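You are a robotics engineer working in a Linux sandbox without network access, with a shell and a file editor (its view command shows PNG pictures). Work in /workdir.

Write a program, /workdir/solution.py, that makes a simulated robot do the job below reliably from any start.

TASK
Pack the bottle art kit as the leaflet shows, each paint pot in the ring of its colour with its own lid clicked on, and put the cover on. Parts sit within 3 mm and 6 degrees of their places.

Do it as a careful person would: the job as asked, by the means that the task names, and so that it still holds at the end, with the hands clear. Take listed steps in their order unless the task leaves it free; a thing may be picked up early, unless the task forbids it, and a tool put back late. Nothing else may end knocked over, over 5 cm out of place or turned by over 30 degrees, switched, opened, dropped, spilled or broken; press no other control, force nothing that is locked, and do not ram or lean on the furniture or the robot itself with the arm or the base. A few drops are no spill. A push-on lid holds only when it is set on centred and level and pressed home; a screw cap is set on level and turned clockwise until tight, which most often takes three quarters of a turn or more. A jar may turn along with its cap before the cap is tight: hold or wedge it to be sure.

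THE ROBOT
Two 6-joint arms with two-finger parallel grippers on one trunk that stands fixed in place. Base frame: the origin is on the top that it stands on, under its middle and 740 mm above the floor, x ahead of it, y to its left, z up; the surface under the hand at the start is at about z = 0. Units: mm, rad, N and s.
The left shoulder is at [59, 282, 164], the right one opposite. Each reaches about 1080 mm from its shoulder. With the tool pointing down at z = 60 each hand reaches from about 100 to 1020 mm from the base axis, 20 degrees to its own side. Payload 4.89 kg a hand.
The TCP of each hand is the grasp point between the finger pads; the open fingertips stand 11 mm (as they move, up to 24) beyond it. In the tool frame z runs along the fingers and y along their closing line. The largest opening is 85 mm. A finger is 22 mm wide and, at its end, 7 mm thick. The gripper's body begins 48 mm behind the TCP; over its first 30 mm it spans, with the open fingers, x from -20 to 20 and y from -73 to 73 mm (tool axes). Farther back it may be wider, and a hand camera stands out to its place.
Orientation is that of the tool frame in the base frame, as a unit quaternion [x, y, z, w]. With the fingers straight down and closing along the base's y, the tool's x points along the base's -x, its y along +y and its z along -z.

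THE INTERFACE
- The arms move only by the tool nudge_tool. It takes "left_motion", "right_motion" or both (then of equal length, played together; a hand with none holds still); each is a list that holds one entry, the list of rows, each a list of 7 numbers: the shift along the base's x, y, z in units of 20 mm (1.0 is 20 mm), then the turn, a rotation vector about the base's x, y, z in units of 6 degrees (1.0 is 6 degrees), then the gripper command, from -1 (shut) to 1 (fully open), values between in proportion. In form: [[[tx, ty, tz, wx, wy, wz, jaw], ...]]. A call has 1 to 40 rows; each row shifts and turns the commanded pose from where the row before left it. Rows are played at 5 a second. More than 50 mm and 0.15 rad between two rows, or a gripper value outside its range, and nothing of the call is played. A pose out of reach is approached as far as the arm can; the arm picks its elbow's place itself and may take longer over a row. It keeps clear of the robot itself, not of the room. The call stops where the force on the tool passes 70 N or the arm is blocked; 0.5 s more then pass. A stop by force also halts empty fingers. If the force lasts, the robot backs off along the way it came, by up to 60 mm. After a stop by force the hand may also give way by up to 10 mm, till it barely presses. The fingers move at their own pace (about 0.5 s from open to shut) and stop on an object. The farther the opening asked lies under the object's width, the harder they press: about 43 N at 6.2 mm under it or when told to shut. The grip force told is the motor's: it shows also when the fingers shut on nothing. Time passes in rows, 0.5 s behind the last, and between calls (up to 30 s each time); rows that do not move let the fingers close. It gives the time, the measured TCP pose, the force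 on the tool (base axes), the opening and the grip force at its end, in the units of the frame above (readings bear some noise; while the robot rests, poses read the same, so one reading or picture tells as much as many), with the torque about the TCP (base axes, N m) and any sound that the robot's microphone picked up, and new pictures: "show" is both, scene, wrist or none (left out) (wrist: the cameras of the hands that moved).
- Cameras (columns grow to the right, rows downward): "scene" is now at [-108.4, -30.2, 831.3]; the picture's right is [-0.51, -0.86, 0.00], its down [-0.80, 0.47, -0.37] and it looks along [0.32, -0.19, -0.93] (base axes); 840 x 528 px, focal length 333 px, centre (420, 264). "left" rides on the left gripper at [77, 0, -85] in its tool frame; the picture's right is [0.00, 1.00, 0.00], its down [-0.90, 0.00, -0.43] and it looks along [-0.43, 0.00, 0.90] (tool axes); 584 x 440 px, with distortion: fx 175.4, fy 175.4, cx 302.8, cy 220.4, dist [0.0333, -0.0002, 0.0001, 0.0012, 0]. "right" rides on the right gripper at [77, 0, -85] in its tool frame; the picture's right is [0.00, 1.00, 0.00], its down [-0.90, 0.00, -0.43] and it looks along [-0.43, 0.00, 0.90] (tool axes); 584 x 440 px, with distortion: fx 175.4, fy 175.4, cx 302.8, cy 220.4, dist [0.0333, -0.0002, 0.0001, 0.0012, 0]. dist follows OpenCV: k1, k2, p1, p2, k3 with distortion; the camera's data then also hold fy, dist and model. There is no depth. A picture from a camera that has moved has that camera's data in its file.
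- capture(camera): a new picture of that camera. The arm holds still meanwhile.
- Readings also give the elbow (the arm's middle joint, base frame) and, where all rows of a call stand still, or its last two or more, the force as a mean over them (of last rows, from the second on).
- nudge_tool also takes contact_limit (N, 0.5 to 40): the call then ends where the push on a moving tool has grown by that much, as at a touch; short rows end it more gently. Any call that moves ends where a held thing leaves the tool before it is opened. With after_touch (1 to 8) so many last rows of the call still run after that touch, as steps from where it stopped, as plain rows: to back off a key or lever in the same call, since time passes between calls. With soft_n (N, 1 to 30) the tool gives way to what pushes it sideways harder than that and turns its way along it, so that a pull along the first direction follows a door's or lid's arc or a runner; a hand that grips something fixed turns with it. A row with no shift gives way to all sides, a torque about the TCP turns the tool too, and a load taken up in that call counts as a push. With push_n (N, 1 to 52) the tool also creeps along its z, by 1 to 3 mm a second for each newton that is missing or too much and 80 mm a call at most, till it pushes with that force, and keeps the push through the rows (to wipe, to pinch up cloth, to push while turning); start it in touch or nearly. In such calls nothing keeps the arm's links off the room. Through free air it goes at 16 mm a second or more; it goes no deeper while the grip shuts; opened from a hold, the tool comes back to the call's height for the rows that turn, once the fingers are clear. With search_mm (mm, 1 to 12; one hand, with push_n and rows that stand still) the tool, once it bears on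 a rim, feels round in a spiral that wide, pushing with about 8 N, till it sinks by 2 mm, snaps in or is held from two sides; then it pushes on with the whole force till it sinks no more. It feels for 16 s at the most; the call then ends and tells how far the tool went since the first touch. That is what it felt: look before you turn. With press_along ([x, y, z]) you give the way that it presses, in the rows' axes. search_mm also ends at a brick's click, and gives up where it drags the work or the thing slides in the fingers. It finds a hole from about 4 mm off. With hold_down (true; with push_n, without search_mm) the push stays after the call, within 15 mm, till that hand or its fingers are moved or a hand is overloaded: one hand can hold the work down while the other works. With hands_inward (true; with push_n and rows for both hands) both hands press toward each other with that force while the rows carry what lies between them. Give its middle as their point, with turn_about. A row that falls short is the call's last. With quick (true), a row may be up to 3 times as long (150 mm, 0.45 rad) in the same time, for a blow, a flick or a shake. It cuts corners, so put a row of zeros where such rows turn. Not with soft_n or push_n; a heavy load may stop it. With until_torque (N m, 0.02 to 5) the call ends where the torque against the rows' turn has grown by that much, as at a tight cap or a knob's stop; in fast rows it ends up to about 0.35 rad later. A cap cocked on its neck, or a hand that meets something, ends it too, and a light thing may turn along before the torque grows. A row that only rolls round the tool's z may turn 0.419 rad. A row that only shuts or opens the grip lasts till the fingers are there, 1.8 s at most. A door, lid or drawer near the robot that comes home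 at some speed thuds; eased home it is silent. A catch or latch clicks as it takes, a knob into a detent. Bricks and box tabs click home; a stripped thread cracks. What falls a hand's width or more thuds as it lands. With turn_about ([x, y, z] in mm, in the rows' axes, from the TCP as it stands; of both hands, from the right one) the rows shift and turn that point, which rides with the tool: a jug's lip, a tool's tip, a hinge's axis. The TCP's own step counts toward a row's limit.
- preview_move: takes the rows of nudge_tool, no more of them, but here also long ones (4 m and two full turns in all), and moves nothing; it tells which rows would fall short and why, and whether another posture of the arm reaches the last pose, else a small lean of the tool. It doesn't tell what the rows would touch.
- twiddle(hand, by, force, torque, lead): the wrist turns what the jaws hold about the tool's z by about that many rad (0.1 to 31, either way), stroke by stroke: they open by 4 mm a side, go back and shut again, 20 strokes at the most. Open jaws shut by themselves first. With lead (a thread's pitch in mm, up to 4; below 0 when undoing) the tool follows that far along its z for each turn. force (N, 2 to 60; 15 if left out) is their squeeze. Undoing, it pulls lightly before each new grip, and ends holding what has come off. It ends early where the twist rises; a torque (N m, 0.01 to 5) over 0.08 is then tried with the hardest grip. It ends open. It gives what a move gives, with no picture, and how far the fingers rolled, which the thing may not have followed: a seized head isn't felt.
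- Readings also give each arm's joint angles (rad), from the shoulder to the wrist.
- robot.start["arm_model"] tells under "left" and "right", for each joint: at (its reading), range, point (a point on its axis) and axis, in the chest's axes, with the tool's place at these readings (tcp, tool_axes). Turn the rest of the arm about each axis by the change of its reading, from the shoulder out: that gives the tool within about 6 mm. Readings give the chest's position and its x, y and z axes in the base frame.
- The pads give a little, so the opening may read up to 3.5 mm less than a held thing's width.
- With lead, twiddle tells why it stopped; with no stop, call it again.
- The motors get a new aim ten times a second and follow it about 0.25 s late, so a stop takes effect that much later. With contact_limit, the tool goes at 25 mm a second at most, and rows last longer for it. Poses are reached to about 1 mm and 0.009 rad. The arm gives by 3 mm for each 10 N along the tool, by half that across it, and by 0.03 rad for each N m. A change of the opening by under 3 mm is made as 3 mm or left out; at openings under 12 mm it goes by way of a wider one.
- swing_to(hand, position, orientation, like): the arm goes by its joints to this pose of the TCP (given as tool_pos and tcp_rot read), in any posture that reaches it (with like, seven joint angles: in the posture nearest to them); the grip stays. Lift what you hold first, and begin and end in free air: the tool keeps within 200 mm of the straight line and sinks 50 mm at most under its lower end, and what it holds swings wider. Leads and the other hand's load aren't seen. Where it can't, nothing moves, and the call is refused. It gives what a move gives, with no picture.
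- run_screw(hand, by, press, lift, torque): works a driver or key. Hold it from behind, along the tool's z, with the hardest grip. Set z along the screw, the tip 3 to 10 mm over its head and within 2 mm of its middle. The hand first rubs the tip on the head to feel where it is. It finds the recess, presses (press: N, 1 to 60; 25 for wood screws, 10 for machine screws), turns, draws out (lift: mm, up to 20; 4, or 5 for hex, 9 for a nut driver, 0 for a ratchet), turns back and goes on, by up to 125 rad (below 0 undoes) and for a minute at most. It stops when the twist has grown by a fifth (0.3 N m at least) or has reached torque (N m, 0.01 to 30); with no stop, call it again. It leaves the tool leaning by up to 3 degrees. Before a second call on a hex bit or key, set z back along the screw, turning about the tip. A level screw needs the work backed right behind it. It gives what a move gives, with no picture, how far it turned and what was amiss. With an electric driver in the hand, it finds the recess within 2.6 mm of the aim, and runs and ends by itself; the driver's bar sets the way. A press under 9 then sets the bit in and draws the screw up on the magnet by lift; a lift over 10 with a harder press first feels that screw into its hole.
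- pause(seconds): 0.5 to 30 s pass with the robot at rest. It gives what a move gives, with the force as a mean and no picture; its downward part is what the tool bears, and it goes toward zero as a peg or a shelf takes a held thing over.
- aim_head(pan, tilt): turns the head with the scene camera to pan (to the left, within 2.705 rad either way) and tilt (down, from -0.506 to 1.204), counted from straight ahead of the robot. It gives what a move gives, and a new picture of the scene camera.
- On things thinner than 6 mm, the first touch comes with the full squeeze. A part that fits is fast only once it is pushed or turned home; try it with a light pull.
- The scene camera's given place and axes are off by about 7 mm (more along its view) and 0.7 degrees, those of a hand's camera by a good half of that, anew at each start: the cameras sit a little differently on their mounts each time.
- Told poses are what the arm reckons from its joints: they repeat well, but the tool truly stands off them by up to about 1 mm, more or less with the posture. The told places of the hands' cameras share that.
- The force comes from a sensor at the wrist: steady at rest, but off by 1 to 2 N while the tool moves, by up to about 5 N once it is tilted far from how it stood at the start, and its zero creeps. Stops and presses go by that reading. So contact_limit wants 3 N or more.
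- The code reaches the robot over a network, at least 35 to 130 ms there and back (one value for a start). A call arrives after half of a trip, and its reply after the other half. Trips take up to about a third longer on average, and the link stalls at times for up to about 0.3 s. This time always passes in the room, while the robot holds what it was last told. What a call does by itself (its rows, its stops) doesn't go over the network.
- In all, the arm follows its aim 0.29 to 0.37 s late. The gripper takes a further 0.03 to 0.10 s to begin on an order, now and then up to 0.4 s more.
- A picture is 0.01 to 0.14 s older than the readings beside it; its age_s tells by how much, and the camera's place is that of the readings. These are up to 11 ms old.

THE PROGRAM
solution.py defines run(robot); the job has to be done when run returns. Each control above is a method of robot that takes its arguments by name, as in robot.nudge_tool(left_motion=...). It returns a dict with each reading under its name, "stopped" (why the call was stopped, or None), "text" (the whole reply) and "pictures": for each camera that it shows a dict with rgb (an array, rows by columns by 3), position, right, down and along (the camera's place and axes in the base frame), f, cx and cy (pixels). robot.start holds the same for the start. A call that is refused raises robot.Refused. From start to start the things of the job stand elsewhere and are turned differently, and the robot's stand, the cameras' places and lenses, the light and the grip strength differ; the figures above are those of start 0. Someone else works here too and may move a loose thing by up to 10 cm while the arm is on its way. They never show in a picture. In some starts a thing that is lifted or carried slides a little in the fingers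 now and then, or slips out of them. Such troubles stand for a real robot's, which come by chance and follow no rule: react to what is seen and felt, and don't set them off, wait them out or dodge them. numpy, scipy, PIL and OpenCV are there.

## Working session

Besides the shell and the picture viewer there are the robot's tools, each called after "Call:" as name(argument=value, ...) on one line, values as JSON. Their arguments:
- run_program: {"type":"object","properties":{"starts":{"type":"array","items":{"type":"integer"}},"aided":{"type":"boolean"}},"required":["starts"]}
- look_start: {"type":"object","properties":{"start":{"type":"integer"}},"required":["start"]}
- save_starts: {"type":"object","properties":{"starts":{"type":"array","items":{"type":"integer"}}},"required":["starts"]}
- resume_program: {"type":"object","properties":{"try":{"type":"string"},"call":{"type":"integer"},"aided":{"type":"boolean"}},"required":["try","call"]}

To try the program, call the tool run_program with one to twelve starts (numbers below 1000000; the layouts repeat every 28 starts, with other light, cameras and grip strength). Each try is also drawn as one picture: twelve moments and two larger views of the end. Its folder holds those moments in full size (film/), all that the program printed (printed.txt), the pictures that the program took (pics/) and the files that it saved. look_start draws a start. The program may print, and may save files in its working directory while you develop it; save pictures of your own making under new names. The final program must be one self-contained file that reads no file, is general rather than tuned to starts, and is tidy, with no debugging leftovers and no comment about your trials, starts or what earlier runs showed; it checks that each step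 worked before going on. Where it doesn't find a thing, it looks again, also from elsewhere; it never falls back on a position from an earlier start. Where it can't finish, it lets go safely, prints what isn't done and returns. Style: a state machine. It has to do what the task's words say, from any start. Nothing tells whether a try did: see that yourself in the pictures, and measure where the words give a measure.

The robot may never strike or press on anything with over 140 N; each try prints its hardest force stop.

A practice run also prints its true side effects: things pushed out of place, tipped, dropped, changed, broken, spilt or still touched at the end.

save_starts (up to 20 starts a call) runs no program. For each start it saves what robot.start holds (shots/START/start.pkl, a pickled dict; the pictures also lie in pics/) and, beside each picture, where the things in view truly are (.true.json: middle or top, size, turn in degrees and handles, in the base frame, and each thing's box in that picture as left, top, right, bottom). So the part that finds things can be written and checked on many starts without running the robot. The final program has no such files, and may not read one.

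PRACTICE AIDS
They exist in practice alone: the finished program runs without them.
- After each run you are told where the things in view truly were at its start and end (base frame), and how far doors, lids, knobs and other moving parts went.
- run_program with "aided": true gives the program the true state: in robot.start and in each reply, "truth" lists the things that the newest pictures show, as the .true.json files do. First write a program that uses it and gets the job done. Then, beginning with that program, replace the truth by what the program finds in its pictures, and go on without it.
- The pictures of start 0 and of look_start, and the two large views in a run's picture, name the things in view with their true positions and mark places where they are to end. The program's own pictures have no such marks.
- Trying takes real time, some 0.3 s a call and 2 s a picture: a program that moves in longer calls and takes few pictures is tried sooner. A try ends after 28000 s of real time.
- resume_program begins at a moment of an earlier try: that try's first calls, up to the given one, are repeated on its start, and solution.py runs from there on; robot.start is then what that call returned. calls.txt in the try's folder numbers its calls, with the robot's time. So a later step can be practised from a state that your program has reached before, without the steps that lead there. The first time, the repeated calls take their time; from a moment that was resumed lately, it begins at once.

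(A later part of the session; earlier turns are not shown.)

```bash
cd /workdir && cat src/p5_fit.py
```

```text
# ---------------------------------------------------------------------------
# Pictures, and fitting the outline of a known shape to their edges
# ---------------------------------------------------------------------------
class View:
    """A picture of the hand camera; `mount` is the camera's pose in the tool frame."""

    def __init__(self, picture, tool, opening, mount):
        self.image = picture['rgb'].astype(np.float32)
        self.layers = {}
        self.size = np.array(self.image.shape[1::-1])
        self.focal = np.array([picture['f'], picture.get('fy', picture['f'])])
        self.centre = np.array([picture['cx'], picture['cy']])
        self.distortion = np.array(picture.get('dist', np.zeros(5)), float)
        self.tool, self.opening = tool, opening
        self.set_mount(mount)

    def set_mount(self, mount):
        self.camera = self.tool @ mount
        self.eye = self.camera[:3, 3]
        self.free = np.zeros(self.image.shape[:2], np.uint8)
        self.free[3:-3, 3:-3] = 1
        tip, half = fingertip(self.opening), self.opening / 2
        pad = box((-11.8, half - 1, tip - 38), (11.8, half + 9, tip + 1)).corners()
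        links = np.array([(x, half + y, tip - back) for x in (-15, 15) for y, back in ((0, 25), (14, 22), (36, 46), (0, 90), (50, 90))])
        palm = box((-22, -45, -75), (24, 45, -58)).corners()
        for points in (pad, links, pad * (1, -1, 1), links * (1, -1, 1), palm):
            self.blank(carry(self.tool, points))

    def blank(self, points):
        """Marks the hull of the points as hidden."""
        points = points[(points - self.eye) @ self.camera[:3, 2] > 15]
        if len(points) > 2:
            cv2.fillConvexPoly(self.free, cv2.convexHull(np.round(self.project(points)).astype(np.int32)), 0)

    def project(self, points):
        q = (points - self.eye) @ self.camera[:3, :3]
        x, y = (q[..., i] / np.maximum(q[..., 2], 1.0) for i in (0, 1))
        r = np.minimum(x * x + y * y, 20)
        k1, k2, p1, p2, k3 = self.distortion
        gain = 1 + r * (k1 + r * (k2 + r * k3))
        return np.stack([x * gain + 2 * p1 * x * y + p2 * (r + 2 * x * x),
                         y * gain + 2 * p2 * x * y + p1 * (r + 2 * y * y)], -1) * self.focal + self.centre

    def at_height(self, pixels, z):
        """Where the rays through the pixels meet the level z."""
        matrix = np.array([[self.focal[0], 0, self.centre[0]], [0, self.focal[1], self.centre[1]], [0, 0, 1]])
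        flat = cv2.undistortPointsIter(np.array(pixels, float).reshape(-1, 1, 2), matrix, self.distortion,
                                       None, None, (cv2.TERM_CRITERIA_COUNT, 20, 0))[:, 0]
        rays = np.column_stack([flat, np.ones(len(flat))]) @ self.camera[:3, :3].T
        return self.eye + rays * (z - self.eye[2]) / np.minimum(rays[:, 2:], -1e-3)

    def lookup(self, layer, pixels):
        index = np.clip(np.round(pixels), 0, self.size - 1).astype(int)
        return layer[index[..., 1], index[..., 0]]

    def sees(self, points, solids=()):
        """Which of the points are in the picture and not behind the hand or one of the solids."""
        seen = self.lookup(self.free, self.project(points)) > 0
        if len(solids) and seen.any():
            rays = points[:, None] + unit(self.eye - points)[:, None] * RAY_STEPS[:, None]
            middle = points.mean(0)
            reach = np.linalg.norm(rays - middle, axis=-1).max()
            for solid in solids:
                if solid.distance(middle) < reach:
                    seen &= solid.distance(rays).min(1) > 1.0
        return seen

    def find_edges(self, pixels, normals, reach):
        """Offset along each normal of the clearest edge within reach, and that edge's contrast."""
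        offsets = np.arange(-reach - 2, reach + 2.01, 0.25)
        across = pixels[:, None] + normals[:, None] * offsets[:, None]
        sideways = normals[:, None, ::-1] * (1, -1)
        profile = sum(cv2.remap(self.image, (across + k * sideways).astype(np.float32), None, cv2.INTER_CUBIC,
                                borderMode=cv2.BORDER_REPLICATE) for k in (-0.9, 0, 0.9)) / 3
        slope = 4 * np.linalg.norm(gaussian_filter1d(profile, 2.0, axis=1, order=1), axis=2)
        left, middle, right = slope[:, 7:-9], slope[:, 8:-8], slope[:, 9:-7]
        offsets = offsets[8:-8]
        merit = np.sqrt(middle) * np.exp(-(offsets / reach) ** 2) * ((middle >= left) & (middle > right))
        rows, best = np.arange(len(pixels)), merit.argmax(1)
        left, middle, right = left[rows, best], middle[rows, best], right[rows, best]
        fine = 0.125 * (left - right) / np.minimum(left - 2 * middle + right, -1e-6)
        return offsets[best] + np.clip(fine, -0.2, 0.2), np.where(merit[rows, best] > 0, middle, 0)


def told_mount(picture, tool):
    axes = np.column_stack([picture['right'], picture['down'], picture['along']])
    return inverse(tool) @ shift(picture['position']) @ turn(Rotation.from_matrix(axes).as_rotvec())


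RAY_STEPS = np.array([3.0, 6, 10, 15, 21, 28, 36, 46, 58, 72, 88])


class Lines:
    """Edges that show from wherever one looks down on them: points, directions along them, weights."""

    def __init__(self, points, tangents, weights):
        self.points, self.tangents, self.weights = points, tangents, weights

    def outline(self, eye):
        return self.points, self.tangents, self.weights


def lines_of(*loops):
    """Lines from closed polygons, each given as (corners, spacing, weight)."""
    points, tangents, weights = [], [], []
    for corners, spacing, weight in loops:
        for a, b in zip(corners, np.roll(corners, -1, 0)):
            count = max(int(np.linalg.norm(b - a) / spacing), 1)
            points += [a + (b - a) * (k + 0.5) / count for k in range(count)]
            tangents += [unit(b - a)] * count
            weights += [weight] * count
    return Lines(np.array(points), np.array(tangents), np.array(weights))


def rectangle(half_x, half_y, z=0.0, centre=(0, 0)):
    return np.array([(centre[0] + i * half_x, centre[1] + j * half_y, z) for i, j in ((1, 1), (-1, 1), (-1, -1), (1, -1))])


class Mesh:
    """A shape lofted along z through sections (z, radius or (half x, half y, squareness), paint up to the next)."""

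    def __init__(self, sections, inner=(), frame=np.eye(4), around=40, crease=0.0, borders=1.0, hoops=1.0):
        angle = (np.arange(around) + 0.5) * 2 * np.pi / around
        rings, paints, sharp = [], [], []
        for (z0, size0, paint), (z1, size1, _) in zip(sections, sections[1:]):
            a, b = (np.array([z, *(size if np.ndim(size) else (size, size, 2))], float) for z, size in ((z0, size0), (z1, size1)))
            count = int(np.abs(b - a)[:3].max() / 3.5) + 1
            rings += [a + (b - a) * k / count for k in range(count)]
            paints += [paint] * count
        z, half_x, half_y, power = np.array(rings + [b]).T[..., None]
        scale = (np.abs(np.cos(angle)) ** power + np.abs(np.sin(angle)) ** power) ** (-1 / power)
        grid = carry(frame, np.stack([half_x * scale * np.cos(angle), half_y * scale * np.sin(angle), z + 0 * angle], -1))
        turned = np.roll(grid, -1, 1)
        vector_area = np.cross(turned[1:] - grid[:-1], grid[1:] - turned[:-1]).reshape(-1, 3) / 2
        self.centres = ((grid[:-1] + grid[1:] + turned[:-1] + turned[1:]) / 4).reshape(-1, 3)
        self.normals, self.areas = unit(vector_area), np.linalg.norm(vector_area, axis=1)
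        self.paints = np.repeat(paints, around)
        face = np.arange(len(self.centres)).reshape(-1, around)
        self.first = np.r_[face[:-1].ravel(), face.ravel()]
        self.second = np.r_[face[1:].ravel(), np.roll(face, -1, 1).ravel()]
        starts = np.vstack([grid[1:-1].reshape(-1, 3), turned[:-1].reshape(-1, 3)])
        ends = np.vstack([turned[1:-1].reshape(-1, 3), turned[1:].reshape(-1, 3)])
        self.points, self.tangents = (starts + ends) / 2, unit(ends - starts)
        self.lengths = np.linalg.norm(ends - starts, axis=1)
        bend = (self.normals[self.first] * self.normals[self.second]).sum(1)
        self.convex = ((self.centres[self.second] - self.centres[self.first]) * self.normals[self.first]).sum(1) < 1e-6
        self.painted = (self.paints[self.first] != self.paints[self.second]) * borders
        self.creased = (bend < 0.5) & self.convex
        self.weights = self.lengths / 2.2 * ((self.paints[self.first] != 'metal') | (self.paints[self.second] != 'metal'))
        self.weights[:face[1:].size] *= hoops
        self.inner, self.crease = inner, crease

    def patches(self, eye):
        """Points on the visible faces with their paints, and points just outside the silhouette."""
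        facing = (self.normals * unit(eye - self.centres)).sum(1)
        shown = np.cumsum(self.areas * np.maximum(facing, 0))
        faces = np.searchsorted(shown, (np.arange(90) + 0.5) / 90 * shown[-1])
        faces = faces[self.unhidden(self.centres[faces], eye)]
        rim = np.cumsum(self.lengths * (facing[self.first] * facing[self.second] < 0) * self.convex)
        edges = np.searchsorted(rim, (np.arange(40) + 0.5) / 40 * rim[-1])
        outward = unit(np.cross(self.tangents[edges], eye - self.points[edges]))
        outward *= np.sign((outward * (self.normals[self.first[edges]] + self.normals[self.second[edges]])).sum(1))[:, None]
        halo = self.points[edges] + 3.5 * outward
        return self.centres[faces], self.paints[faces], halo[self.misses(halo, eye)]

    def misses(self, points, eye):
        """Which lines of sight through the points pass the shape by."""
        rays = points[:, None] + unit(eye - points)[:, None] * np.arange(-30, 31, 4.0)[:, None]
        return np.all([solid.distance(rays).min(1) > 1 for solid in self.inner] + [np.ones(len(points), bool)], 0)

    def outline(self, eye):
        """The edges that show from `eye` (in the shape's frame): silhouette, borders of paint and creases."""
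        facing = (self.normals * unit(eye - self.centres)).sum(1)
        a, b = facing[self.first], facing[self.second]
        inside = np.minimum(a, b) > 0.15
        rim = (a * b < 0) & self.convex
        rim[rim] = self.unhidden(self.points[rim], eye, -1)
        weights = self.weights * np.maximum.reduce([rim, inside * self.painted, self.crease * (inside & self.creased)])
        chosen = np.flatnonzero(weights > 0.02)
        chosen = chosen[self.unhidden(self.points[chosen], eye)]
        return self.points[chosen], self.tangents[chosen], weights[chosen]

    def unhidden(self, points, eye, way=1):
        """Which of the points on the shape have no other part of it in front (or with way=-1, behind)."""
        rays = points[:, None] + way * unit(eye - points)[:, None] * RAY_STEPS[1:8, None]
        return np.all([solid.distance(rays).min(1) > -0.5 for solid in self.inner] + [np.ones(len(points), bool)], 0)


class Compound:
    def __init__(self, *shapes):
        self.shapes = shapes

    def outline(self, eye):
        return [np.concatenate(column) for column in zip(*(shape.outline(eye) for shape in self.shapes))]


class Sighting:
    """A shape's outline matched with the edges in one view."""

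    def __init__(self, view, shape, pose, reach, hiders=()):
        points, tangents, weights = shape.outline(carry(inverse(pose), view.eye))
        points, tangents = carry(pose, points), tangents @ pose[:3, :3].T
        seen = view.sees(points, hiders) if len(points) else np.zeros(0, bool)
        self.share = weights[seen].sum() / max(weights.sum(), 1e-9)
        self.points, self.tangents, self.weights = points[seen], tangents[seen], weights[seen]
        self.misses = self.contrast = np.zeros(0)
        self.slopes = np.zeros((0, 3))
        if seen.any():
            pixels = view.project(self.points)
            jacobian = np.stack([view.project(self.points + 0.1 * axis) - pixels for axis in np.eye(3)], -1) / 0.1
            along = np.einsum('nij,nj->ni', jacobian, self.tangents)
            normals = unit(along)[:, ::-1] * (1, -1)
            self.weights = self.weights * np.minimum(np.linalg.norm(along, axis=1), 1.2)
            self.misses, self.contrast = view.find_edges(pixels, normals, reach)
            self.slopes = np.einsum('ni,nij->nj', normals, jacobian)
        self.trust = self.weights * self.contrast ** 2 / (self.contrast ** 2 + 8.0 ** 2)

    def rows(self, frame):
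        """How the misses shrink with a small shift and turn of the shape in the given frame."""
        return np.hstack([self.slopes @ frame[:3, :3], np.cross(self.points - frame[:3, 3], self.slopes) @ frame[:3, :3]])


def traced(view, shape, pose, hiders):
    """A held shape's outline, laid on the edges that this view shows. Those across the pads count most: they move if it slides."""
    seen = Sighting(view, shape, pose, 1.5, hiders)
    clear = (seen.contrast > 6) & (np.abs(seen.misses) < 1.3)
    points = seen.points + seen.slopes * (seen.misses / np.maximum((seen.slopes ** 2).sum(1), 1e-6))[:, None]
    weights = seen.weights * np.clip(2 * np.abs(seen.tangents @ view.tool[:3, 1]), 0.12, 1)
    return Lines(carry(inverse(pose), points[clear]), seen.tangents[clear] @ pose[:3, :3], weights[clear])


def edge_match(view, shape, pose, offsets):
    """The share of the shape's outline that lies on edges, with the pose shifted by each of the offsets."""
    points, tangents, weights = shape.outline(carry(inverse(pose), view.eye))
    points = carry(pose, points) + offsets[:, None]
    pixels = view.project(points)
    normals = unit(view.project(points + 0.1 * tangents @ pose[:3, :3].T) - pixels)[..., ::-1] * (1, -1)
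    sides = [cv2.remap(view.image, (pixels + side * normals).astype(np.float32), None, cv2.INTER_LINEAR) for side in (-1, 1)]
    contrast = np.linalg.norm(sides[0] - sides[1], axis=-1) * view.lookup(view.free, pixels)
    return (contrast / (contrast + 20)) @ weights / weights.sum()


def motion(change):
    return shift(change[:3]) @ turn(change[3:])


def moved(frame, change):
    return frame @ motion(change) @ inverse(frame)


def solve(rows, misses, trust, change, spread, softness):
    """One robust least-squares step; `change` is held to zero within `spread`."""
    step = np.zeros(len(change))
    for _ in range(4):
        weights = trust / (1 + ((misses - rows @ step) / softness) ** 2)
        normal = rows.T @ (weights[:, None] * rows) + np.diag(spread ** -2.0)
        step = np.linalg.solve(normal, rows.T @ (weights * misses) - change / spread ** 2)
    return step, normal


class Fit:
    """The pose near `guess` at which the shape's outline lies best on the edges in the views.

    spread: how far off the guess may be along (mm) and about (degrees) the axes of `frame`.
    support: the share of the visible outline that lies on an edge; length: how much of it is visible.
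    """

    def __init__(self, shape, guess, views, frame, spread, hiders=(), reaches=(4, 3, 2, 1.5, 1.5)):
        spread = np.array(spread, float) * (1, 1, 1, DEG, DEG, DEG)
        self.change, self.pose = np.zeros(6), guess
        for reach in reaches:
            sightings = [Sighting(view, shape, self.pose, reach, hiders) for view in views]
            rows = np.vstack([sighting.rows(shift(self.change[:3] @ frame[:3, :3].T) @ frame) for sighting in sightings])
            misses, trust, weights, contrast = (np.concatenate([getattr(sighting, name) for sighting in sightings])
                                                for name in ('misses', 'trust', 'weights', 'contrast'))
            step, normal = solve(rows, misses, trust, self.change, spread, 0.3 * reach)
            self.change = self.change + step
            self.pose = moved(frame, self.change) @ guess
        self.length = weights.sum()
        self.share = max(sighting.share for sighting in sightings)
        self.support = weights[(np.abs(misses - rows @ step) < 0.7) & (contrast > 3.5)].sum() / max(self.length, 1e-9)
        self.covariance = np.linalg.inv(normal)
        self.error = np.sqrt(np.diag(self.covariance))


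# How the things look. The paint 'own' is the part's colour.
RING_RADIUS = 20.5
CASE_LINES = lines_of(*[(circle(RING_RADIUS / np.cos(np.pi / 48), 0, 48, well), 9, 1.0) for well in WELLS.values()],
                      (circle(13.9, 0, 32, DAUBER_HOLE), 9, 0.3), (rectangle(24.35, 47.25, 0, POCKET), 4, 0.3),
                      (rectangle(120, 75), 4, 0.4))
BOARD_LINES = lines_of((rectangle(*BOARD.half[:2], BOARD_TOP, BOARD.pose[:2, 3]), 10, 1.0))
BOARD_LINES.weights[BOARD_LINES.points[:, 0] > -1] = 0.3        # the far edge runs along the leaflet's foot
ALONG_X = shift(0, 0, 9.5) @ turn(90 * DEG * Y)
POT_SECTIONS = [(0, 0, 'white'), (0, 12.5, 'white'), (3.6, 13.9, 'own'), (19.5, 13.9, 'white'), (21, 13.9, 'white'), (23.2, 12.2, 'white'),
                (27.4, 12.6, 'white'), (29.9, 11.2, 'white'), (29.9, 10.25, 'own'), (29.9, 0, None)]
POT.mesh = Mesh(POT_SECTIONS, POT.solids)
WHITE_POT_MESH = Mesh(POT_SECTIONS, POT.solids, borders=0.0)
LID.mesh = Mesh([(0, 0, 'own'), (0, 15.2, 'own'), (10.3, 15.6, 'own'), (10.4, 0, None)], crease=0.3)
DAUBER.mesh = Mesh([(0, 0, 'sponge'), (0, 12.5, 'sponge'), (18.2, 12.5, 'wood'), (18.2, 6.85, 'wood'), (37.5, 6.85, 'wood'), (37.5, 0, None)],
                   DAUBER.solids, crease=0.4)
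BRUSH.mesh = Mesh([(-80, 0, 'own'), (-80, 2.8, 'own'), (-73, 5, 'own'), (40.7, 5, 'metal'), (60, 2, 'metal'), (60, 0, None)], around=20, hoops=3.0)
BOTTLE.mesh = Mesh([(-46.4, 0, 'own'), (-46.4, (8, 19.1, 4), 'own'), (-44, (9, 21.7, 4), 'own'), (10, (9, 23, 4), 'own'), (16, (9, 21.7, 4), 'own'),
                    (20, (8.7, 18.3, 3.5), 'own'), (23, (8.6, 12, 2.5), 'own'), (24, 9.5, 'own'), (34, 7.7, 'own'), (45, 6.8, 'own'), (45, 0, None)],
                   [box((-45, -19, 1.5), (19, 19, 17.5)), rod((19, 0, 9.5), (44, 0, 9.5), 6.5)], ALONG_X)
COVER.mesh = Mesh([(-28.8, 0, 'handle'), (-28.8, (9.5, 7.65, 12), 'handle'), (28.8, (9.5, 7.65, 12), 'handle'), (28.8, 0, None)],
                  frame=shift(0, 0, 52.1) @ ALONG_X)
COVER_OUTLINE = Compound(COVER.mesh, lines_of((rectangle(123.5, 78.5, 50.7), 5, 0.3)))


def outline_of(part):
    if part.kind is COVER:
        return COVER_OUTLINE
    return WHITE_POT_MESH if (part.kind, part.colour) == (POT, 'white') else part.kind.mesh
```

```bash
cd /workdir && cat src/p6_find.py
```

```text
# ---------------------------------------------------------------------------
# Finding things by their colours
# ---------------------------------------------------------------------------
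BOARD_COLOUR = np.array([180.0, 155.0, 125.0])
HUES = {'red': (12, 0.35, 0.65), 'purple': (66, 0.25, 0.5), 'blue': (134, 0.25, 0.5),       # angle and chroma ramp
        'green': (221, 0.25, 0.5), 'yellow': (277, 0.5, 0.85), 'orange': (321, 0.45, 0.7)}


def ramp(values, low, high):
    return np.clip((values - low) / (high - low), 0, 1)


def add_layers(view, balance):
    """For each paint, how well each pixel agrees with it (0 to 1)."""
    rgb = cv2.GaussianBlur(view.image, (0, 0), 0.7) * balance + 8
    red, blue = np.log(rgb[..., 0] / rgb[..., 1]), np.log(rgb[..., 2] / rgb[..., 1])
    chroma, angle, warmth = np.hypot(red, blue), np.arctan2(blue, red) / DEG, red - blue

    def against_surroundings(level):
        small = cv2.resize(np.clip(level, 0, 255).astype(np.uint8), None, fx=0.25, fy=0.25, interpolation=cv2.INTER_AREA)
        hidden = cv2.resize(view.free, small.shape[::-1], interpolation=cv2.INTER_NEAREST) == 0
        small[hidden] = np.median(small[~hidden])
        return level / np.maximum(cv2.resize(cv2.medianBlur(small, 29), level.shape[::-1]), 1)

    light, pale = against_surroundings(rgb.max(2)), against_surroundings(rgb.min(2))
    layers = {name: ramp(np.abs((angle - hue + 180) % 360 - 180), 28, 16) * ramp(chroma, low, high)
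              for name, (hue, low, high) in HUES.items()}
    neutral = ramp(chroma, 0.3, 0.15)
    layers['white'] = ramp(pale, 1.05, 1.35) * neutral
    layers['black'] = ramp(light, 0.62, 0.42) * ramp(chroma, 0.35, 0.2)
    layers['sponge'] = ramp(light, 0.8, 0.6) * ramp(light, 0.2, 0.32) * ramp(warmth, 0.38, 0.22) * ramp(chroma, 0.4, 0.3)
    layers['wood'] = ramp(warmth, 0.12, 0.25) * ramp(chroma, 0.55, 0.4) * ramp(np.abs((angle - 305 + 180) % 360 - 180), 40, 25)
    layers['handle'] = ramp(light, 0.92, 0.72) * ramp(red, 0.12, 0.22) * ramp(chroma, 0.7, 0.5) * ramp(blue, 0.1, 0)
    layers['metal'] = ramp(warmth, 0.36, 0.2) * ramp(chroma, 0.4, 0.3)
    view.layers = {name: layer.astype(np.float16) for name, layer in layers.items()}


def colour_balance(views):
    """Gains that give the board its usual colour; most of the table in front of the robot is board."""
    points = np.array([(x, y, BOARD_TOP) for x in range(200, 480, 12) for y in range(-420, 220, 12)], float)
    colours = np.vstack([view.lookup(view.image, view.project(points[view.sees(points)])) for view in views]) + 1
    warmth = np.log(colours[:, 0] / colours[:, 2])
    board = colours[(warmth > np.percentile(warmth, 45)) & (warmth < np.percentile(warmth, 90))]
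    gains = BOARD_COLOUR / np.median(board, 0)
    return (gains / gains[1]).astype(np.float32)


def find_board(views):
    points = []
    for view in views:
        solid = cv2.erode(((view.layers['wood'] > 0.6) * view.free).astype(np.uint8), np.ones((5, 5)))
        rows, columns = np.nonzero(solid[::4, ::4])
        spots = view.at_height(4 * np.column_stack([columns, rows]), BOARD_TOP) if len(rows) else np.zeros((0, 3))
        points.append(spots[np.linalg.norm(spots[:, :2] - view.eye[:2], axis=1) < 260])
    points = np.vstack(points)
    best = None
    for yaw in np.arange(-8, 8.1, 1) * DEG:
        local = carry(turn(-yaw * Z), points)
        cells = np.histogram2d(local[:, 0], local[:, 1], (np.arange(0, 700, 4), np.arange(-800, 640, 4)))[0] > 0
        filled = cv2.boxFilter(cv2.dilate(cells.astype(np.float32), np.ones((3, 3))), -1, (215, 85), borderType=cv2.BORDER_CONSTANT)
        filled = cv2.GaussianBlur(filled, (0, 0), 2)
        i, j = np.unravel_index(filled.argmax(), filled.shape)
        if best is None or filled.max() > best[0]:
            best = filled.max(), turn(yaw * Z) @ shift(4 * i + 2 + BOARD.half[0], 4 * j - 798, 0)
    return fit_board(best[1], views) if best[0] > 0.4 else None


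def fit_board(guess, views):
    return Fit(BOARD_LINES, guess, views, guess @ BOARD.pose, (20, 20, 0.01, 0.01, 0.01, 3), reaches=(12, 9, 6, 4, 3, 2, 2)).pose


def find_leaflet(board, views):
    """How far to the left of the board's middle the leaflet stands: its paper is warmer in colour than the table."""
    steps, tints = np.arange(-400, 401, 4.0), []
    for y in steps:
        points = carry(board @ LEAFLET_LEAN, [(0, y, up) for up in range(30, 90, 6)])
        colours = np.vstack([view.lookup(view.image, view.project(points[view.sees(points)]))
                             for view in views if np.linalg.norm(view.eye - points[0]) < 380] + [np.zeros((1, 3))]) + 5
        tints.append(np.median(np.log(colours[:, 0] / colours[:, 1])))
    tints = np.clip(tints, *np.percentile(tints, (20, 70)))
    return steps[np.convolve(tints - tints.mean(), np.ones(int(LEAFLET_WIDTH / 4) + 1), 'same').argmax()]


def own_paint(thing):
    return {DAUBER: 'sponge', COVER: 'handle', CASE: 'yellow'}.get(thing.kind, thing.colour)


def colour_match(thing, view, pose, offsets):
    """How well the view's colours bear out the thing at the pose, shifted by each of the offsets."""
    def mean(paint, points):
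        if not len(points):
            return 0.0
        pixels = view.project(carry(pose, points) + offsets[:, None])
        seen = view.lookup(view.free, pixels)
        return (view.lookup(view.layers[paint], pixels) * seen).sum(1, float) / np.maximum(seen.sum(1), 0.5 * len(points))

    if thing.kind is CASE:
        return sum(mean(colour, circle(17.8, 0, 20, well)) - mean(colour, circle(24, 0, 20, well))
                   for colour, well in WELLS.items()) / len(WELLS)
    points, paints, halo = thing.kind.mesh.patches(carry(inverse(pose), view.eye))
    own = own_paint(thing)
    mine = np.isin(paints, ('own', own))
    score = mean(own, points[mine]) - mean(own, halo)
    if mine.all():
        return score
    other = paints[~mine][0]
    return 0.75 * score + 0.25 * mean(other, points[~mine]) - 0.35 * mean(own, points[~mine])


def attitudes(kind):
    """The ways in which a thing of this kind may rest, and the point of it at the middle of its own colour."""
    def around(count, tilt=0, span=2 * np.pi):
        return [turn(k * span / count * Z) @ turn(tilt * DEG * Y) for k in range(count)]
    return {POT: (around(1) + around(16, 90), (0, 0, 16)), LID: (around(1) + around(4, 28), (0, 0, 8)),
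            DAUBER: (around(1) + around(12, 100), (0, 0, 8)), BRUSH: (around(60, 90), (0, 0, -19)),
            BOTTLE: (around(24), (-8, 0, 12)), COVER: (around(12, span=np.pi), (0, 0, 67)),
            CASE: (around(60), (*WELLS['yellow'], 0))}[kind]


def resting(world, kind, pose):
    """The pose, raised or lowered so that the thing stands on what is under its middle."""
    if kind in (CASE, COVER):
        level = BOARD_TOP
    else:
        level = world.ground(carry(pose, kind.middle[None]))[0]
        level += RACK_HEIGHT * (kind is BRUSH and level == BOARD_TOP)
        if kind is LID and tilt_of(pose) > 0.2:
            level = 0.0
    return raised(pose, level - carry(pose, kind.skin)[:, 2].min())


def hiders_of(world, seen):
    """What may stand between the camera and a thing. The cover is clear but for its handle, and the case's cradles hide its foam."""
    solids = [solid for thing in world.things() if thing is not seen for solid in thing.solids()[thing.kind is COVER:]]
    return solids + (seen.solids()[2:] if seen.kind is CASE else [])


def best_views(world, thing, views, place, count=4):
    """The views that show the place best."""
    solids = ROBOT_BODY + world.fixtures + world.part(COVER, 'clear').solids()[:thing.kind is not COVER]
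    around = circle(10, 0, 6) + place
    rated = []
    for view in views:
        steepness = unit(view.eye - place)[2]
        if steepness > 0.55 and view.sees(around).all():
            ray = np.linspace(place + 12 * unit(view.eye - place), view.eye, 24)
            if min(solid.distance(ray).min() for solid in solids) > 0:
                rated.append((steepness / np.linalg.norm(view.eye - place), view))
    return [view for _, view in sorted(rated, key=lambda item: -item[0])[:count]]


def proposals(world, thing, views):
    """Free places where patches of the thing's own colour show, the likeliest first."""
    paint, height = own_paint(thing), {CASE: 30, COVER: 76, BRUSH: 24}.get(thing.kind, 20)
    spots, nearby = [np.zeros((0, 3))], []
    for view in views:
        mask = ((view.layers[paint] > 0.45) * view.free).astype(np.uint8)
        nearby.append(cv2.dilate(view.layers[paint].astype(np.float32), np.ones((11, 11))))
        _, _, stats, centres = cv2.connectedComponentsWithStats(cv2.morphologyEx(mask, cv2.MORPH_CLOSE, np.ones((3, 3))))
        keep = np.flatnonzero((stats[1:, 4] > 14) & (stats[1:, 4] < 12000)) + 1
        if len(keep):
            places = view.at_height(centres[keep[np.argsort(-stats[keep, 4])]], height)
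            spots.append(places[np.linalg.norm(places[:, :2] - view.eye[:2], axis=1) < 300])
    spots = np.vstack(spots)
    if not len(spots):
        return []
    taken = [(solid, -8) for solid in world.fixtures + ROBOT_BODY + [cloth.at(world.board) for cloth in CLOTHS]]
    taken += [(solid, -1) for other in world.things() if other not in (thing, world.case) for solid in other.solids()]
    spots = spots[np.all([solid.distance(spots) > limit for solid, limit in taken] + [WORK_AREA.at(world.board).distance(spots) < 0], 0)]
    weights = np.array([view.sees(spots) * unit(view.eye - spots)[:, 2] ** 3 for view in views])
    votes = np.array([view.lookup(layer, view.project(spots)) for view, layer in zip(views, nearby)])
    chosen = []
    for place in spots[np.argsort(-(votes * weights).sum(0) / (weights.sum(0) + 0.1))]:
        if all(np.linalg.norm(place - other) > 12 for other in chosen):
            chosen.append(place)
    return chosen[:100]


def grid(half, step):
    steps = np.arange(-half, half + 0.01, step)
    return np.array([(x, y, 0.0) for x in steps for y in steps])


def slide_to_match(thing, views, poses, offsets):
    """The best of the poses and offsets by colour, as (score, pose)."""
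    scores = np.array([np.mean([colour_match(thing, view, pose, offsets) for view in views], 0) for pose in poses])
    i, j = np.unravel_index(scores.argmax(), scores.shape)
    return scores[i, j], shift(offsets[j]) @ poses[i]


def turned_about_middle(kind, pose, angles):
    middle = shift(carry(pose, kind.middle))
    return [moved(middle, np.r_[0, 0, 0, 0, 0, angle * DEG]) @ pose for angle in angles]


def candidates(world, thing, views):
    """Poses at which the views' colours may show the thing, as (score, pose, views), best first."""
    kind = thing.kind
    turns, anchor = attitudes(kind)
    found = []
    for place in proposals(world, thing, views):
        shown = best_views(world, thing, views, place)
        if shown:
            poses = [resting(world, kind, shift(place) @ attitude @ shift(-np.array(anchor))) for attitude in turns]
            offsets = np.vstack([grid(12, 3) - height * Z for height in ((0, RACK_HEIGHT) if kind is BRUSH else (0,))])
            matches = [slide_to_match(thing, shown[:3], [pose], offsets) for pose in poses]
            for score, pose in sorted(matches, key=lambda match: -match[0])[:1 + 3 * (kind in (POT, BOTTLE))] + matches[:1]:
                if score > 0.12:
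                    step = 360 / len(turns) / 3
                    angles = (0,) if kind.round and tilt_of(pose) < 0.6 else (-step, 0, step)
                    showing = best_views(world, thing, views, carry(pose, anchor)) or shown
                    nearby = turned_about_middle(kind, pose if kind is BRUSH else resting(world, kind, pose), angles)
                    found.append((*slide_to_match(thing, showing, nearby, grid(3, 1.5)), showing))
    distinct = []
    for score, pose, shown in sorted(found, key=lambda item: -item[0]):
        if all(np.abs(pose - other)[:3, :3].max() > 0.4 or gap(pose, other) > 5 for _, other, _ in distinct):
            distinct.append((score, pose, shown))
    return distinct


def fit_resting(world, part, pose, views, slack=3.0):
    """Fits a part that lies about; it counts as standing flat unless the edges tell otherwise."""
    kind, hiders = part.kind, hiders_of(world, part)
    frame = shift(carry(pose, kind.middle))
    lean = {LID: 15, COVER: 2, BRUSH: 2, BOTTLE: 4}.get(kind, 6)
    fit = Fit(outline_of(part), pose, views, frame, (slack, slack, 3, lean, lean, 6), hiders, (4, 3, 3, 2, 2, 1.5, 1.5))
    if kind is not BRUSH and tilt_of(fit.pose) < 50 * DEG:
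        frame = shift(carry(fit.pose, kind.middle))
        level = resting(world, kind, frame @ swing(fit.pose[:3, 2], Z) @ inverse(frame) @ fit.pose)
        flat = Fit(outline_of(part), level, views, frame, (slack, slack, 0.4, 0.01, 0.01, 6 * (not kind.round) + 0.01), hiders)
        if flat.support > fit.support - (0.03 if kind is COVER else 0.08):
            return flat
    return fit


def collides(world, part, pose):
    """Whether the part, at this pose, would reach into another thing."""
    core = carry(pose, part.kind.middle + 0.6 * (part.kind.skin - part.kind.middle))
    return any(solid.distance(core).min() < 0 for thing in world.things() if thing is not part
               for solid in thing.solids()[:2 if thing.kind is CASE else None])


def fit_seated(world, part, pose, views):
    """Fits a part that sits in a seat of the case, where it has little play sideways."""
    frame = shift(carry(pose, part.kind.middle)) @ turn(rotvec_of(world.case.pose))
    spread = {BRUSH: (3, 0.7, 0.7, 0.01, 1, 1), BOTTLE: (1, 1, 2, 2, 1.5, 1.5), COVER: (1.5, 1.5, 2, 1, 1, 1)}.get(part.kind, (0.5, 0.5, 2, 1, 1, 0.01))
    return Fit(outline_of(part), pose, views, frame, spread, hiders_of(world, part))


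def fills_seat(part, views, pose):
    """Whether the colours bear out a pot or a lid in the case, where rings mimic their outlines: an open pot has a pale rim."""
    pot = pose @ shift(0, 0, -LID_SEAT * (part.kind is LID))
    rim, mouth = carry(pot, circle(11, 30, 24)), carry(pot, np.vstack([circle(radius, 30, 12) for radius in (3, 6, 8)]))
    own = np.mean([view.lookup(view.layers[part.colour], view.project(mouth)) for view in views])
    palest = [[np.median(view.lookup(view.image, view.project(points)).min(1)) + 5 for points in (rim, mouth)] for view in views]
    is_open = np.median([a / b for a, b in palest]) > 1.3
    return (own > 0.35 or part.colour == 'black') and (is_open == (part.kind is POT) or part.colour == 'white')


def check_seated(world, part, pose, views):
    """A part that was put into its seat as the views show it, as (borne out, fit)."""
    fit = fit_seated(world, part, pose, views)
    if part.kind not in (POT, LID):
        return fit.support > 0.45, fit
    shown = best_views(world, part, views, carry(pose, (0, 0, part.kind.skin[:, 2].max())))
    return not shown or fills_seat(part, shown, fit.pose), fit


def seats(world, part):
    """The seats of the case in which the part may have come to sit."""
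    if part.kind is POT:
        return [world.case.pose @ shift(*well, -WELL_DEPTH) for colour, well in WELLS.items() if not world.part(POT, colour).packed]
    return [world.case.pose @ part.place] if part.kind is not LID or world.part(POT, part.colour).packed else []


def identify(world, parts, views):
    """Gives those of the parts that the views show their poses; the big ones first, as they rule places out."""
    for kinds in ((COVER,), (BOTTLE, BRUSH), (POT, LID), (DAUBER,)):
        offers = []
        for part in (part for part in parts if part.kind in kinds):
            for _, pose, shown in candidates(world, part, views)[:24 if part.colour == 'white' else 8]:
                fit = fit_resting(world, part, pose, shown)
                doubts = sum(np.linalg.norm(carry(fit.pose, part.kind.middle) - place) < 10 for place in part.missed_at)
                colour = slide_to_match(part, shown, [fit.pose], grid(0, 1))[0]
                offers.append((colour, fit.support - 0.1 * min(doubts, 2), part, fit.pose, False))
            for seat in seats(world, part) if world.surveyed else ():
                shown = best_views(world, part, views, carry(seat, part.kind.middle) + 10 * Z)
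                if shown:
                    fit = fit_seated(world, part, seat, shown)
                    if part.kind is POT or part.kind is LID and part.colour != 'white':
                        offers.append((0.7 * fills_seat(part, shown, fit.pose), fit.support, part, fit.pose, True))
                    else:
                        offers.append((slide_to_match(part, shown, [fit.pose], grid(0, 1))[0] + 0.3, fit.support - 0.15, part, fit.pose, True))
        world.offers += offers  #DBG
        for colour, support, part, pose, seated in sorted(offers, key=lambda offer: -offer[0] - 1.5 * offer[1]):
            if part.pose is None and colour > 0.2 and support > 0.5 and (seated or not collides(world, part, pose)):
                part.pose = pose
                LOG('found', str(part), colour, support, part.middle(), 'tilt', tilt_of(pose) / DEG, seated, TRUE(part))  #DBG


def sight_case(world, view, guess):
    """The case as one view shows it, where the guess may be off by a finger's width; None if it is not borne out."""
    offsets = np.vstack([grid(18, 2) + z * Z for z in range(-15, 16, 3)])
    rocked = [moved(shift(guess[:3, 3]), np.r_[0, 0, 0, 0, angle * DEG, 0]) @ guess for angle in (-4, 0, 4)]
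    pose = slide_to_match(world.case, [view], rocked, offsets)[1]
    fit = Fit(CASE_LINES, pose, [view], pose, (4, 4, 6, 3, 3, 3), hiders_of(world, world.case), (3, 3, 2.5, 2.5, 2, 2, 1.5, 1.5))
    return fit if fit.support > 0.7 else None


def calibrate(world, told, close_views, far_views):
    """How the camera truly sits on the hand, and the case's pose, from views of the case with the hand turned.

    None if too few of the views show the case clearly.
    """
    guess, sights = world.case.pose, []
    for view, slack in [(view, 0.15) for view in close_views] + [(view, 0.8) for view in far_views]:
        fit = view.sees(carry(guess, [(*well, 0) for well in WELLS.values()])).sum() >= 4 and sight_case(world, view, guess)
        if fit:
            noise = fit.covariance + np.diag(np.array([slack] * 3 + [0.1 * DEG] * 3) ** 2)
            sights.append((view, fit.pose, np.linalg.cholesky(np.linalg.inv(noise)).T))
    if sum(view in close_views for view, _, _ in sights) < 3:
        return None
    foot = np.array([(x, y, -FOAM_TOP) for x in np.linspace(-126, 126, 9) for y in np.linspace(-81, 81, 82)])
    on_board = world.ground(carry(sights[0][1], foot), with_case=False) > 0

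    def misfit(change):
        mount, case = told @ motion(change[:6]), guess @ motion(change[6:])
        errors = [inverse(case) @ view.tool @ mount @ inverse(view.camera) @ pose for view, pose, _ in sights]
        sunk = np.percentile(carry(case, foot[on_board])[:, 2] - BOARD_TOP, 50 if tilt_of(case) < 1.2 * DEG else 0)
        return np.concatenate([change[:6] / ([5.0] * 3 + [0.4 * DEG] * 3), [sunk / 0.3]]
                              + [weigh @ np.r_[error[:3, 3], rotvec_of(error)] for error, (_, _, weigh) in zip(errors, sights)])

    change = least_squares(misfit, np.zeros(12), loss='soft_l1', f_scale=2, x_scale=[1, 1, 1, DEG, DEG, DEG] * 2).x
    LOG('calibrated', len(sights), change[:3], change[3:6] / DEG, np.abs(misfit(change)).max())  #DBG
    return told @ motion(change[:6]), guess @ motion(change[6:])


# ---------------------------------------------------------------------------
# Keeping track of things that have been found
# ---------------------------------------------------------------------------
def track_case(world, view, covered=False):
    """Brings the case's pose up to date; tells whether the view bears it out. Through the cover its edges are faint."""
    case, least = world.case, 0.5 if covered else 0.65
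    fit = Fit(CASE_LINES, case.pose, [view], case.pose, (1.5, 1.5, 1, 1, 1, 1), hiders_of(world, case), (2.5, 2, 1.5, 1.5))
    if fit.support < least + 0.15:
        farther = sight_case(world, view, case.pose)
        fit = farther if farther and farther.support > fit.support + 0.05 else fit
    LOG('  case', fit.support, fit.length, (lambda d: np.r_[d[:3, 3], rotvec_of(d) / DEG])(inverse(case.pose) @ fit.pose))  #DBG
    if fit.support > least:
        world.set_case(fit.pose)
    return fit.support > least


def refit(world, part, view):
    """A loose part's pose as one more view shows it, as (borne out, fit)."""
    pose = slide_to_match(part, [view], [part.pose], grid(6, 1.5))[1]
    frame = shift(part.middle())
    lean = 0.01 if tilt_of(part.pose) < 0.5 * DEG else 1.5
    spread = (2.5, 2.5, 0.4 + lean / 3, lean, lean, 0.01 if part.kind.round and tilt_of(part.pose) < 0.5 * DEG else 3)
    fits = [Fit(outline_of(part), guess, [view], frame, spread, hiders_of(world, part)) for guess in (part.pose, pose)]
    fit = fits[1] if fits[1].support > fits[0].support + 0.03 else fits[0]
    skin, ray = carry(fit.pose, part.kind.skin), view.eye - carry(fit.pose, part.kind.middle)
    sunk = world.ground(skin, with_case=False).min() - skin[:, 2].min()
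    fit.pose = raised(fit.pose, max(sunk, 0), ray / ray[2])
    colour = slide_to_match(part, [view], [fit.pose], grid(0, 1))[0]
    return fit.support + colour / 2 > 0.62, fit


SWINGS = [0] + [sign * angle for angle in (4, 9, 15, 22, 29, 36, 44) for sign in (1, -1)]      # degrees, of a part between the pads


class Hold:
    """How a part sits in the hand: its pose in the tool frame, and its outline as the camera saw it there."""

    def __init__(self, world, part, view, guess):
        self.world, self.part = world, part
        self.pads = shift(0, 0, fingertip(part.kind.width) - 6)
        hiders = hiders_of(world, part)
        fit = Fit(outline_of(part), view.tool @ guess, [view], view.tool @ self.pads, (0.5, 0.15, 0.35, 0.2, 0.4, 0.4), hiders, (2.5, 2, 1.5, 1.5))
        self.pose = inverse(view.tool) @ fit.pose
        self.outline = traced(view, outline_of(part), fit.pose, hiders)
        if len(self.outline.points) < 15:
            self.pose, self.outline = guess, outline_of(part)
        self.first_pose = self.pose
        LOG('  hold', fit.support, fit.length, fit.change * (1, 1, 1, 57, 57, 57))  #DBG

    def has_slid(self):
        change = inverse(self.pads) @ self.pose @ inverse(self.first_pose) @ self.pads
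        return np.linalg.norm(change[:3, 3]) > 1.6 or angle_of(change) > 5 * DEG

    def measure(self, view, seated):
        """Follows the part if it has slid or swung between the pads; tells whether the view shows it."""
        part, frame, pose = self.part, view.tool @ self.pads, view.tool @ self.pose
        hiders = hiders_of(self.world, part)
        firm = slid = Fit(self.outline, pose, [view], frame, (0.3, 0.2, 0.3, 0.1, 0.3, 0.3), hiders, (1.5, 1.5))
        if firm.support < (0.5 if seated else 0.75):
            slides = np.array([x * frame[:3, 0] + z * frame[:3, 2] for x in range(-14, 15) for z in range(-8, 13)])
            swung = [moved(frame, np.r_[0, 0, 0, 0, angle * DEG, 0]) @ pose for angle in SWINGS]
            scores = np.array([edge_match(view, self.outline, each, slides) + 0.3 * colour_match(part, view, each, slides) for each in swung])
            guesses = [shift(slides[row.argmax()]) @ each for row, each in zip(scores, swung)]
            guesses = [pose, guesses[0]] + [guesses[i] for i in np.argsort(-scores.max(1))[:2] if i]
            fits = [Fit(self.outline, guess, [view], frame, (2, 0.2, 2, 0.2, 2, 0.6), hiders, (2.5, 2, 1.5, 1.5)) for guess in guesses]
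            slid = max(fits, key=lambda fit: fit.support - 0.004 * angle_of(fit.pose @ inverse(pose)) / DEG)
        self.dbg = firm, slid  #DBG
        LOG('  held', firm.support, firm.length, '| loose', slid.support, (lambda d: np.r_[d[:3, 3], rotvec_of(d) / DEG])(inverse(frame) @ slid.pose @ inverse(pose) @ frame), 'SLID' * int(slid.support > firm.support + 0.2))  #DBG
        if slid.support > firm.support + 0.2:
            self.pose = inverse(view.tool) @ slid.pose
        return max(firm.support, slid.support) > 0.4
```

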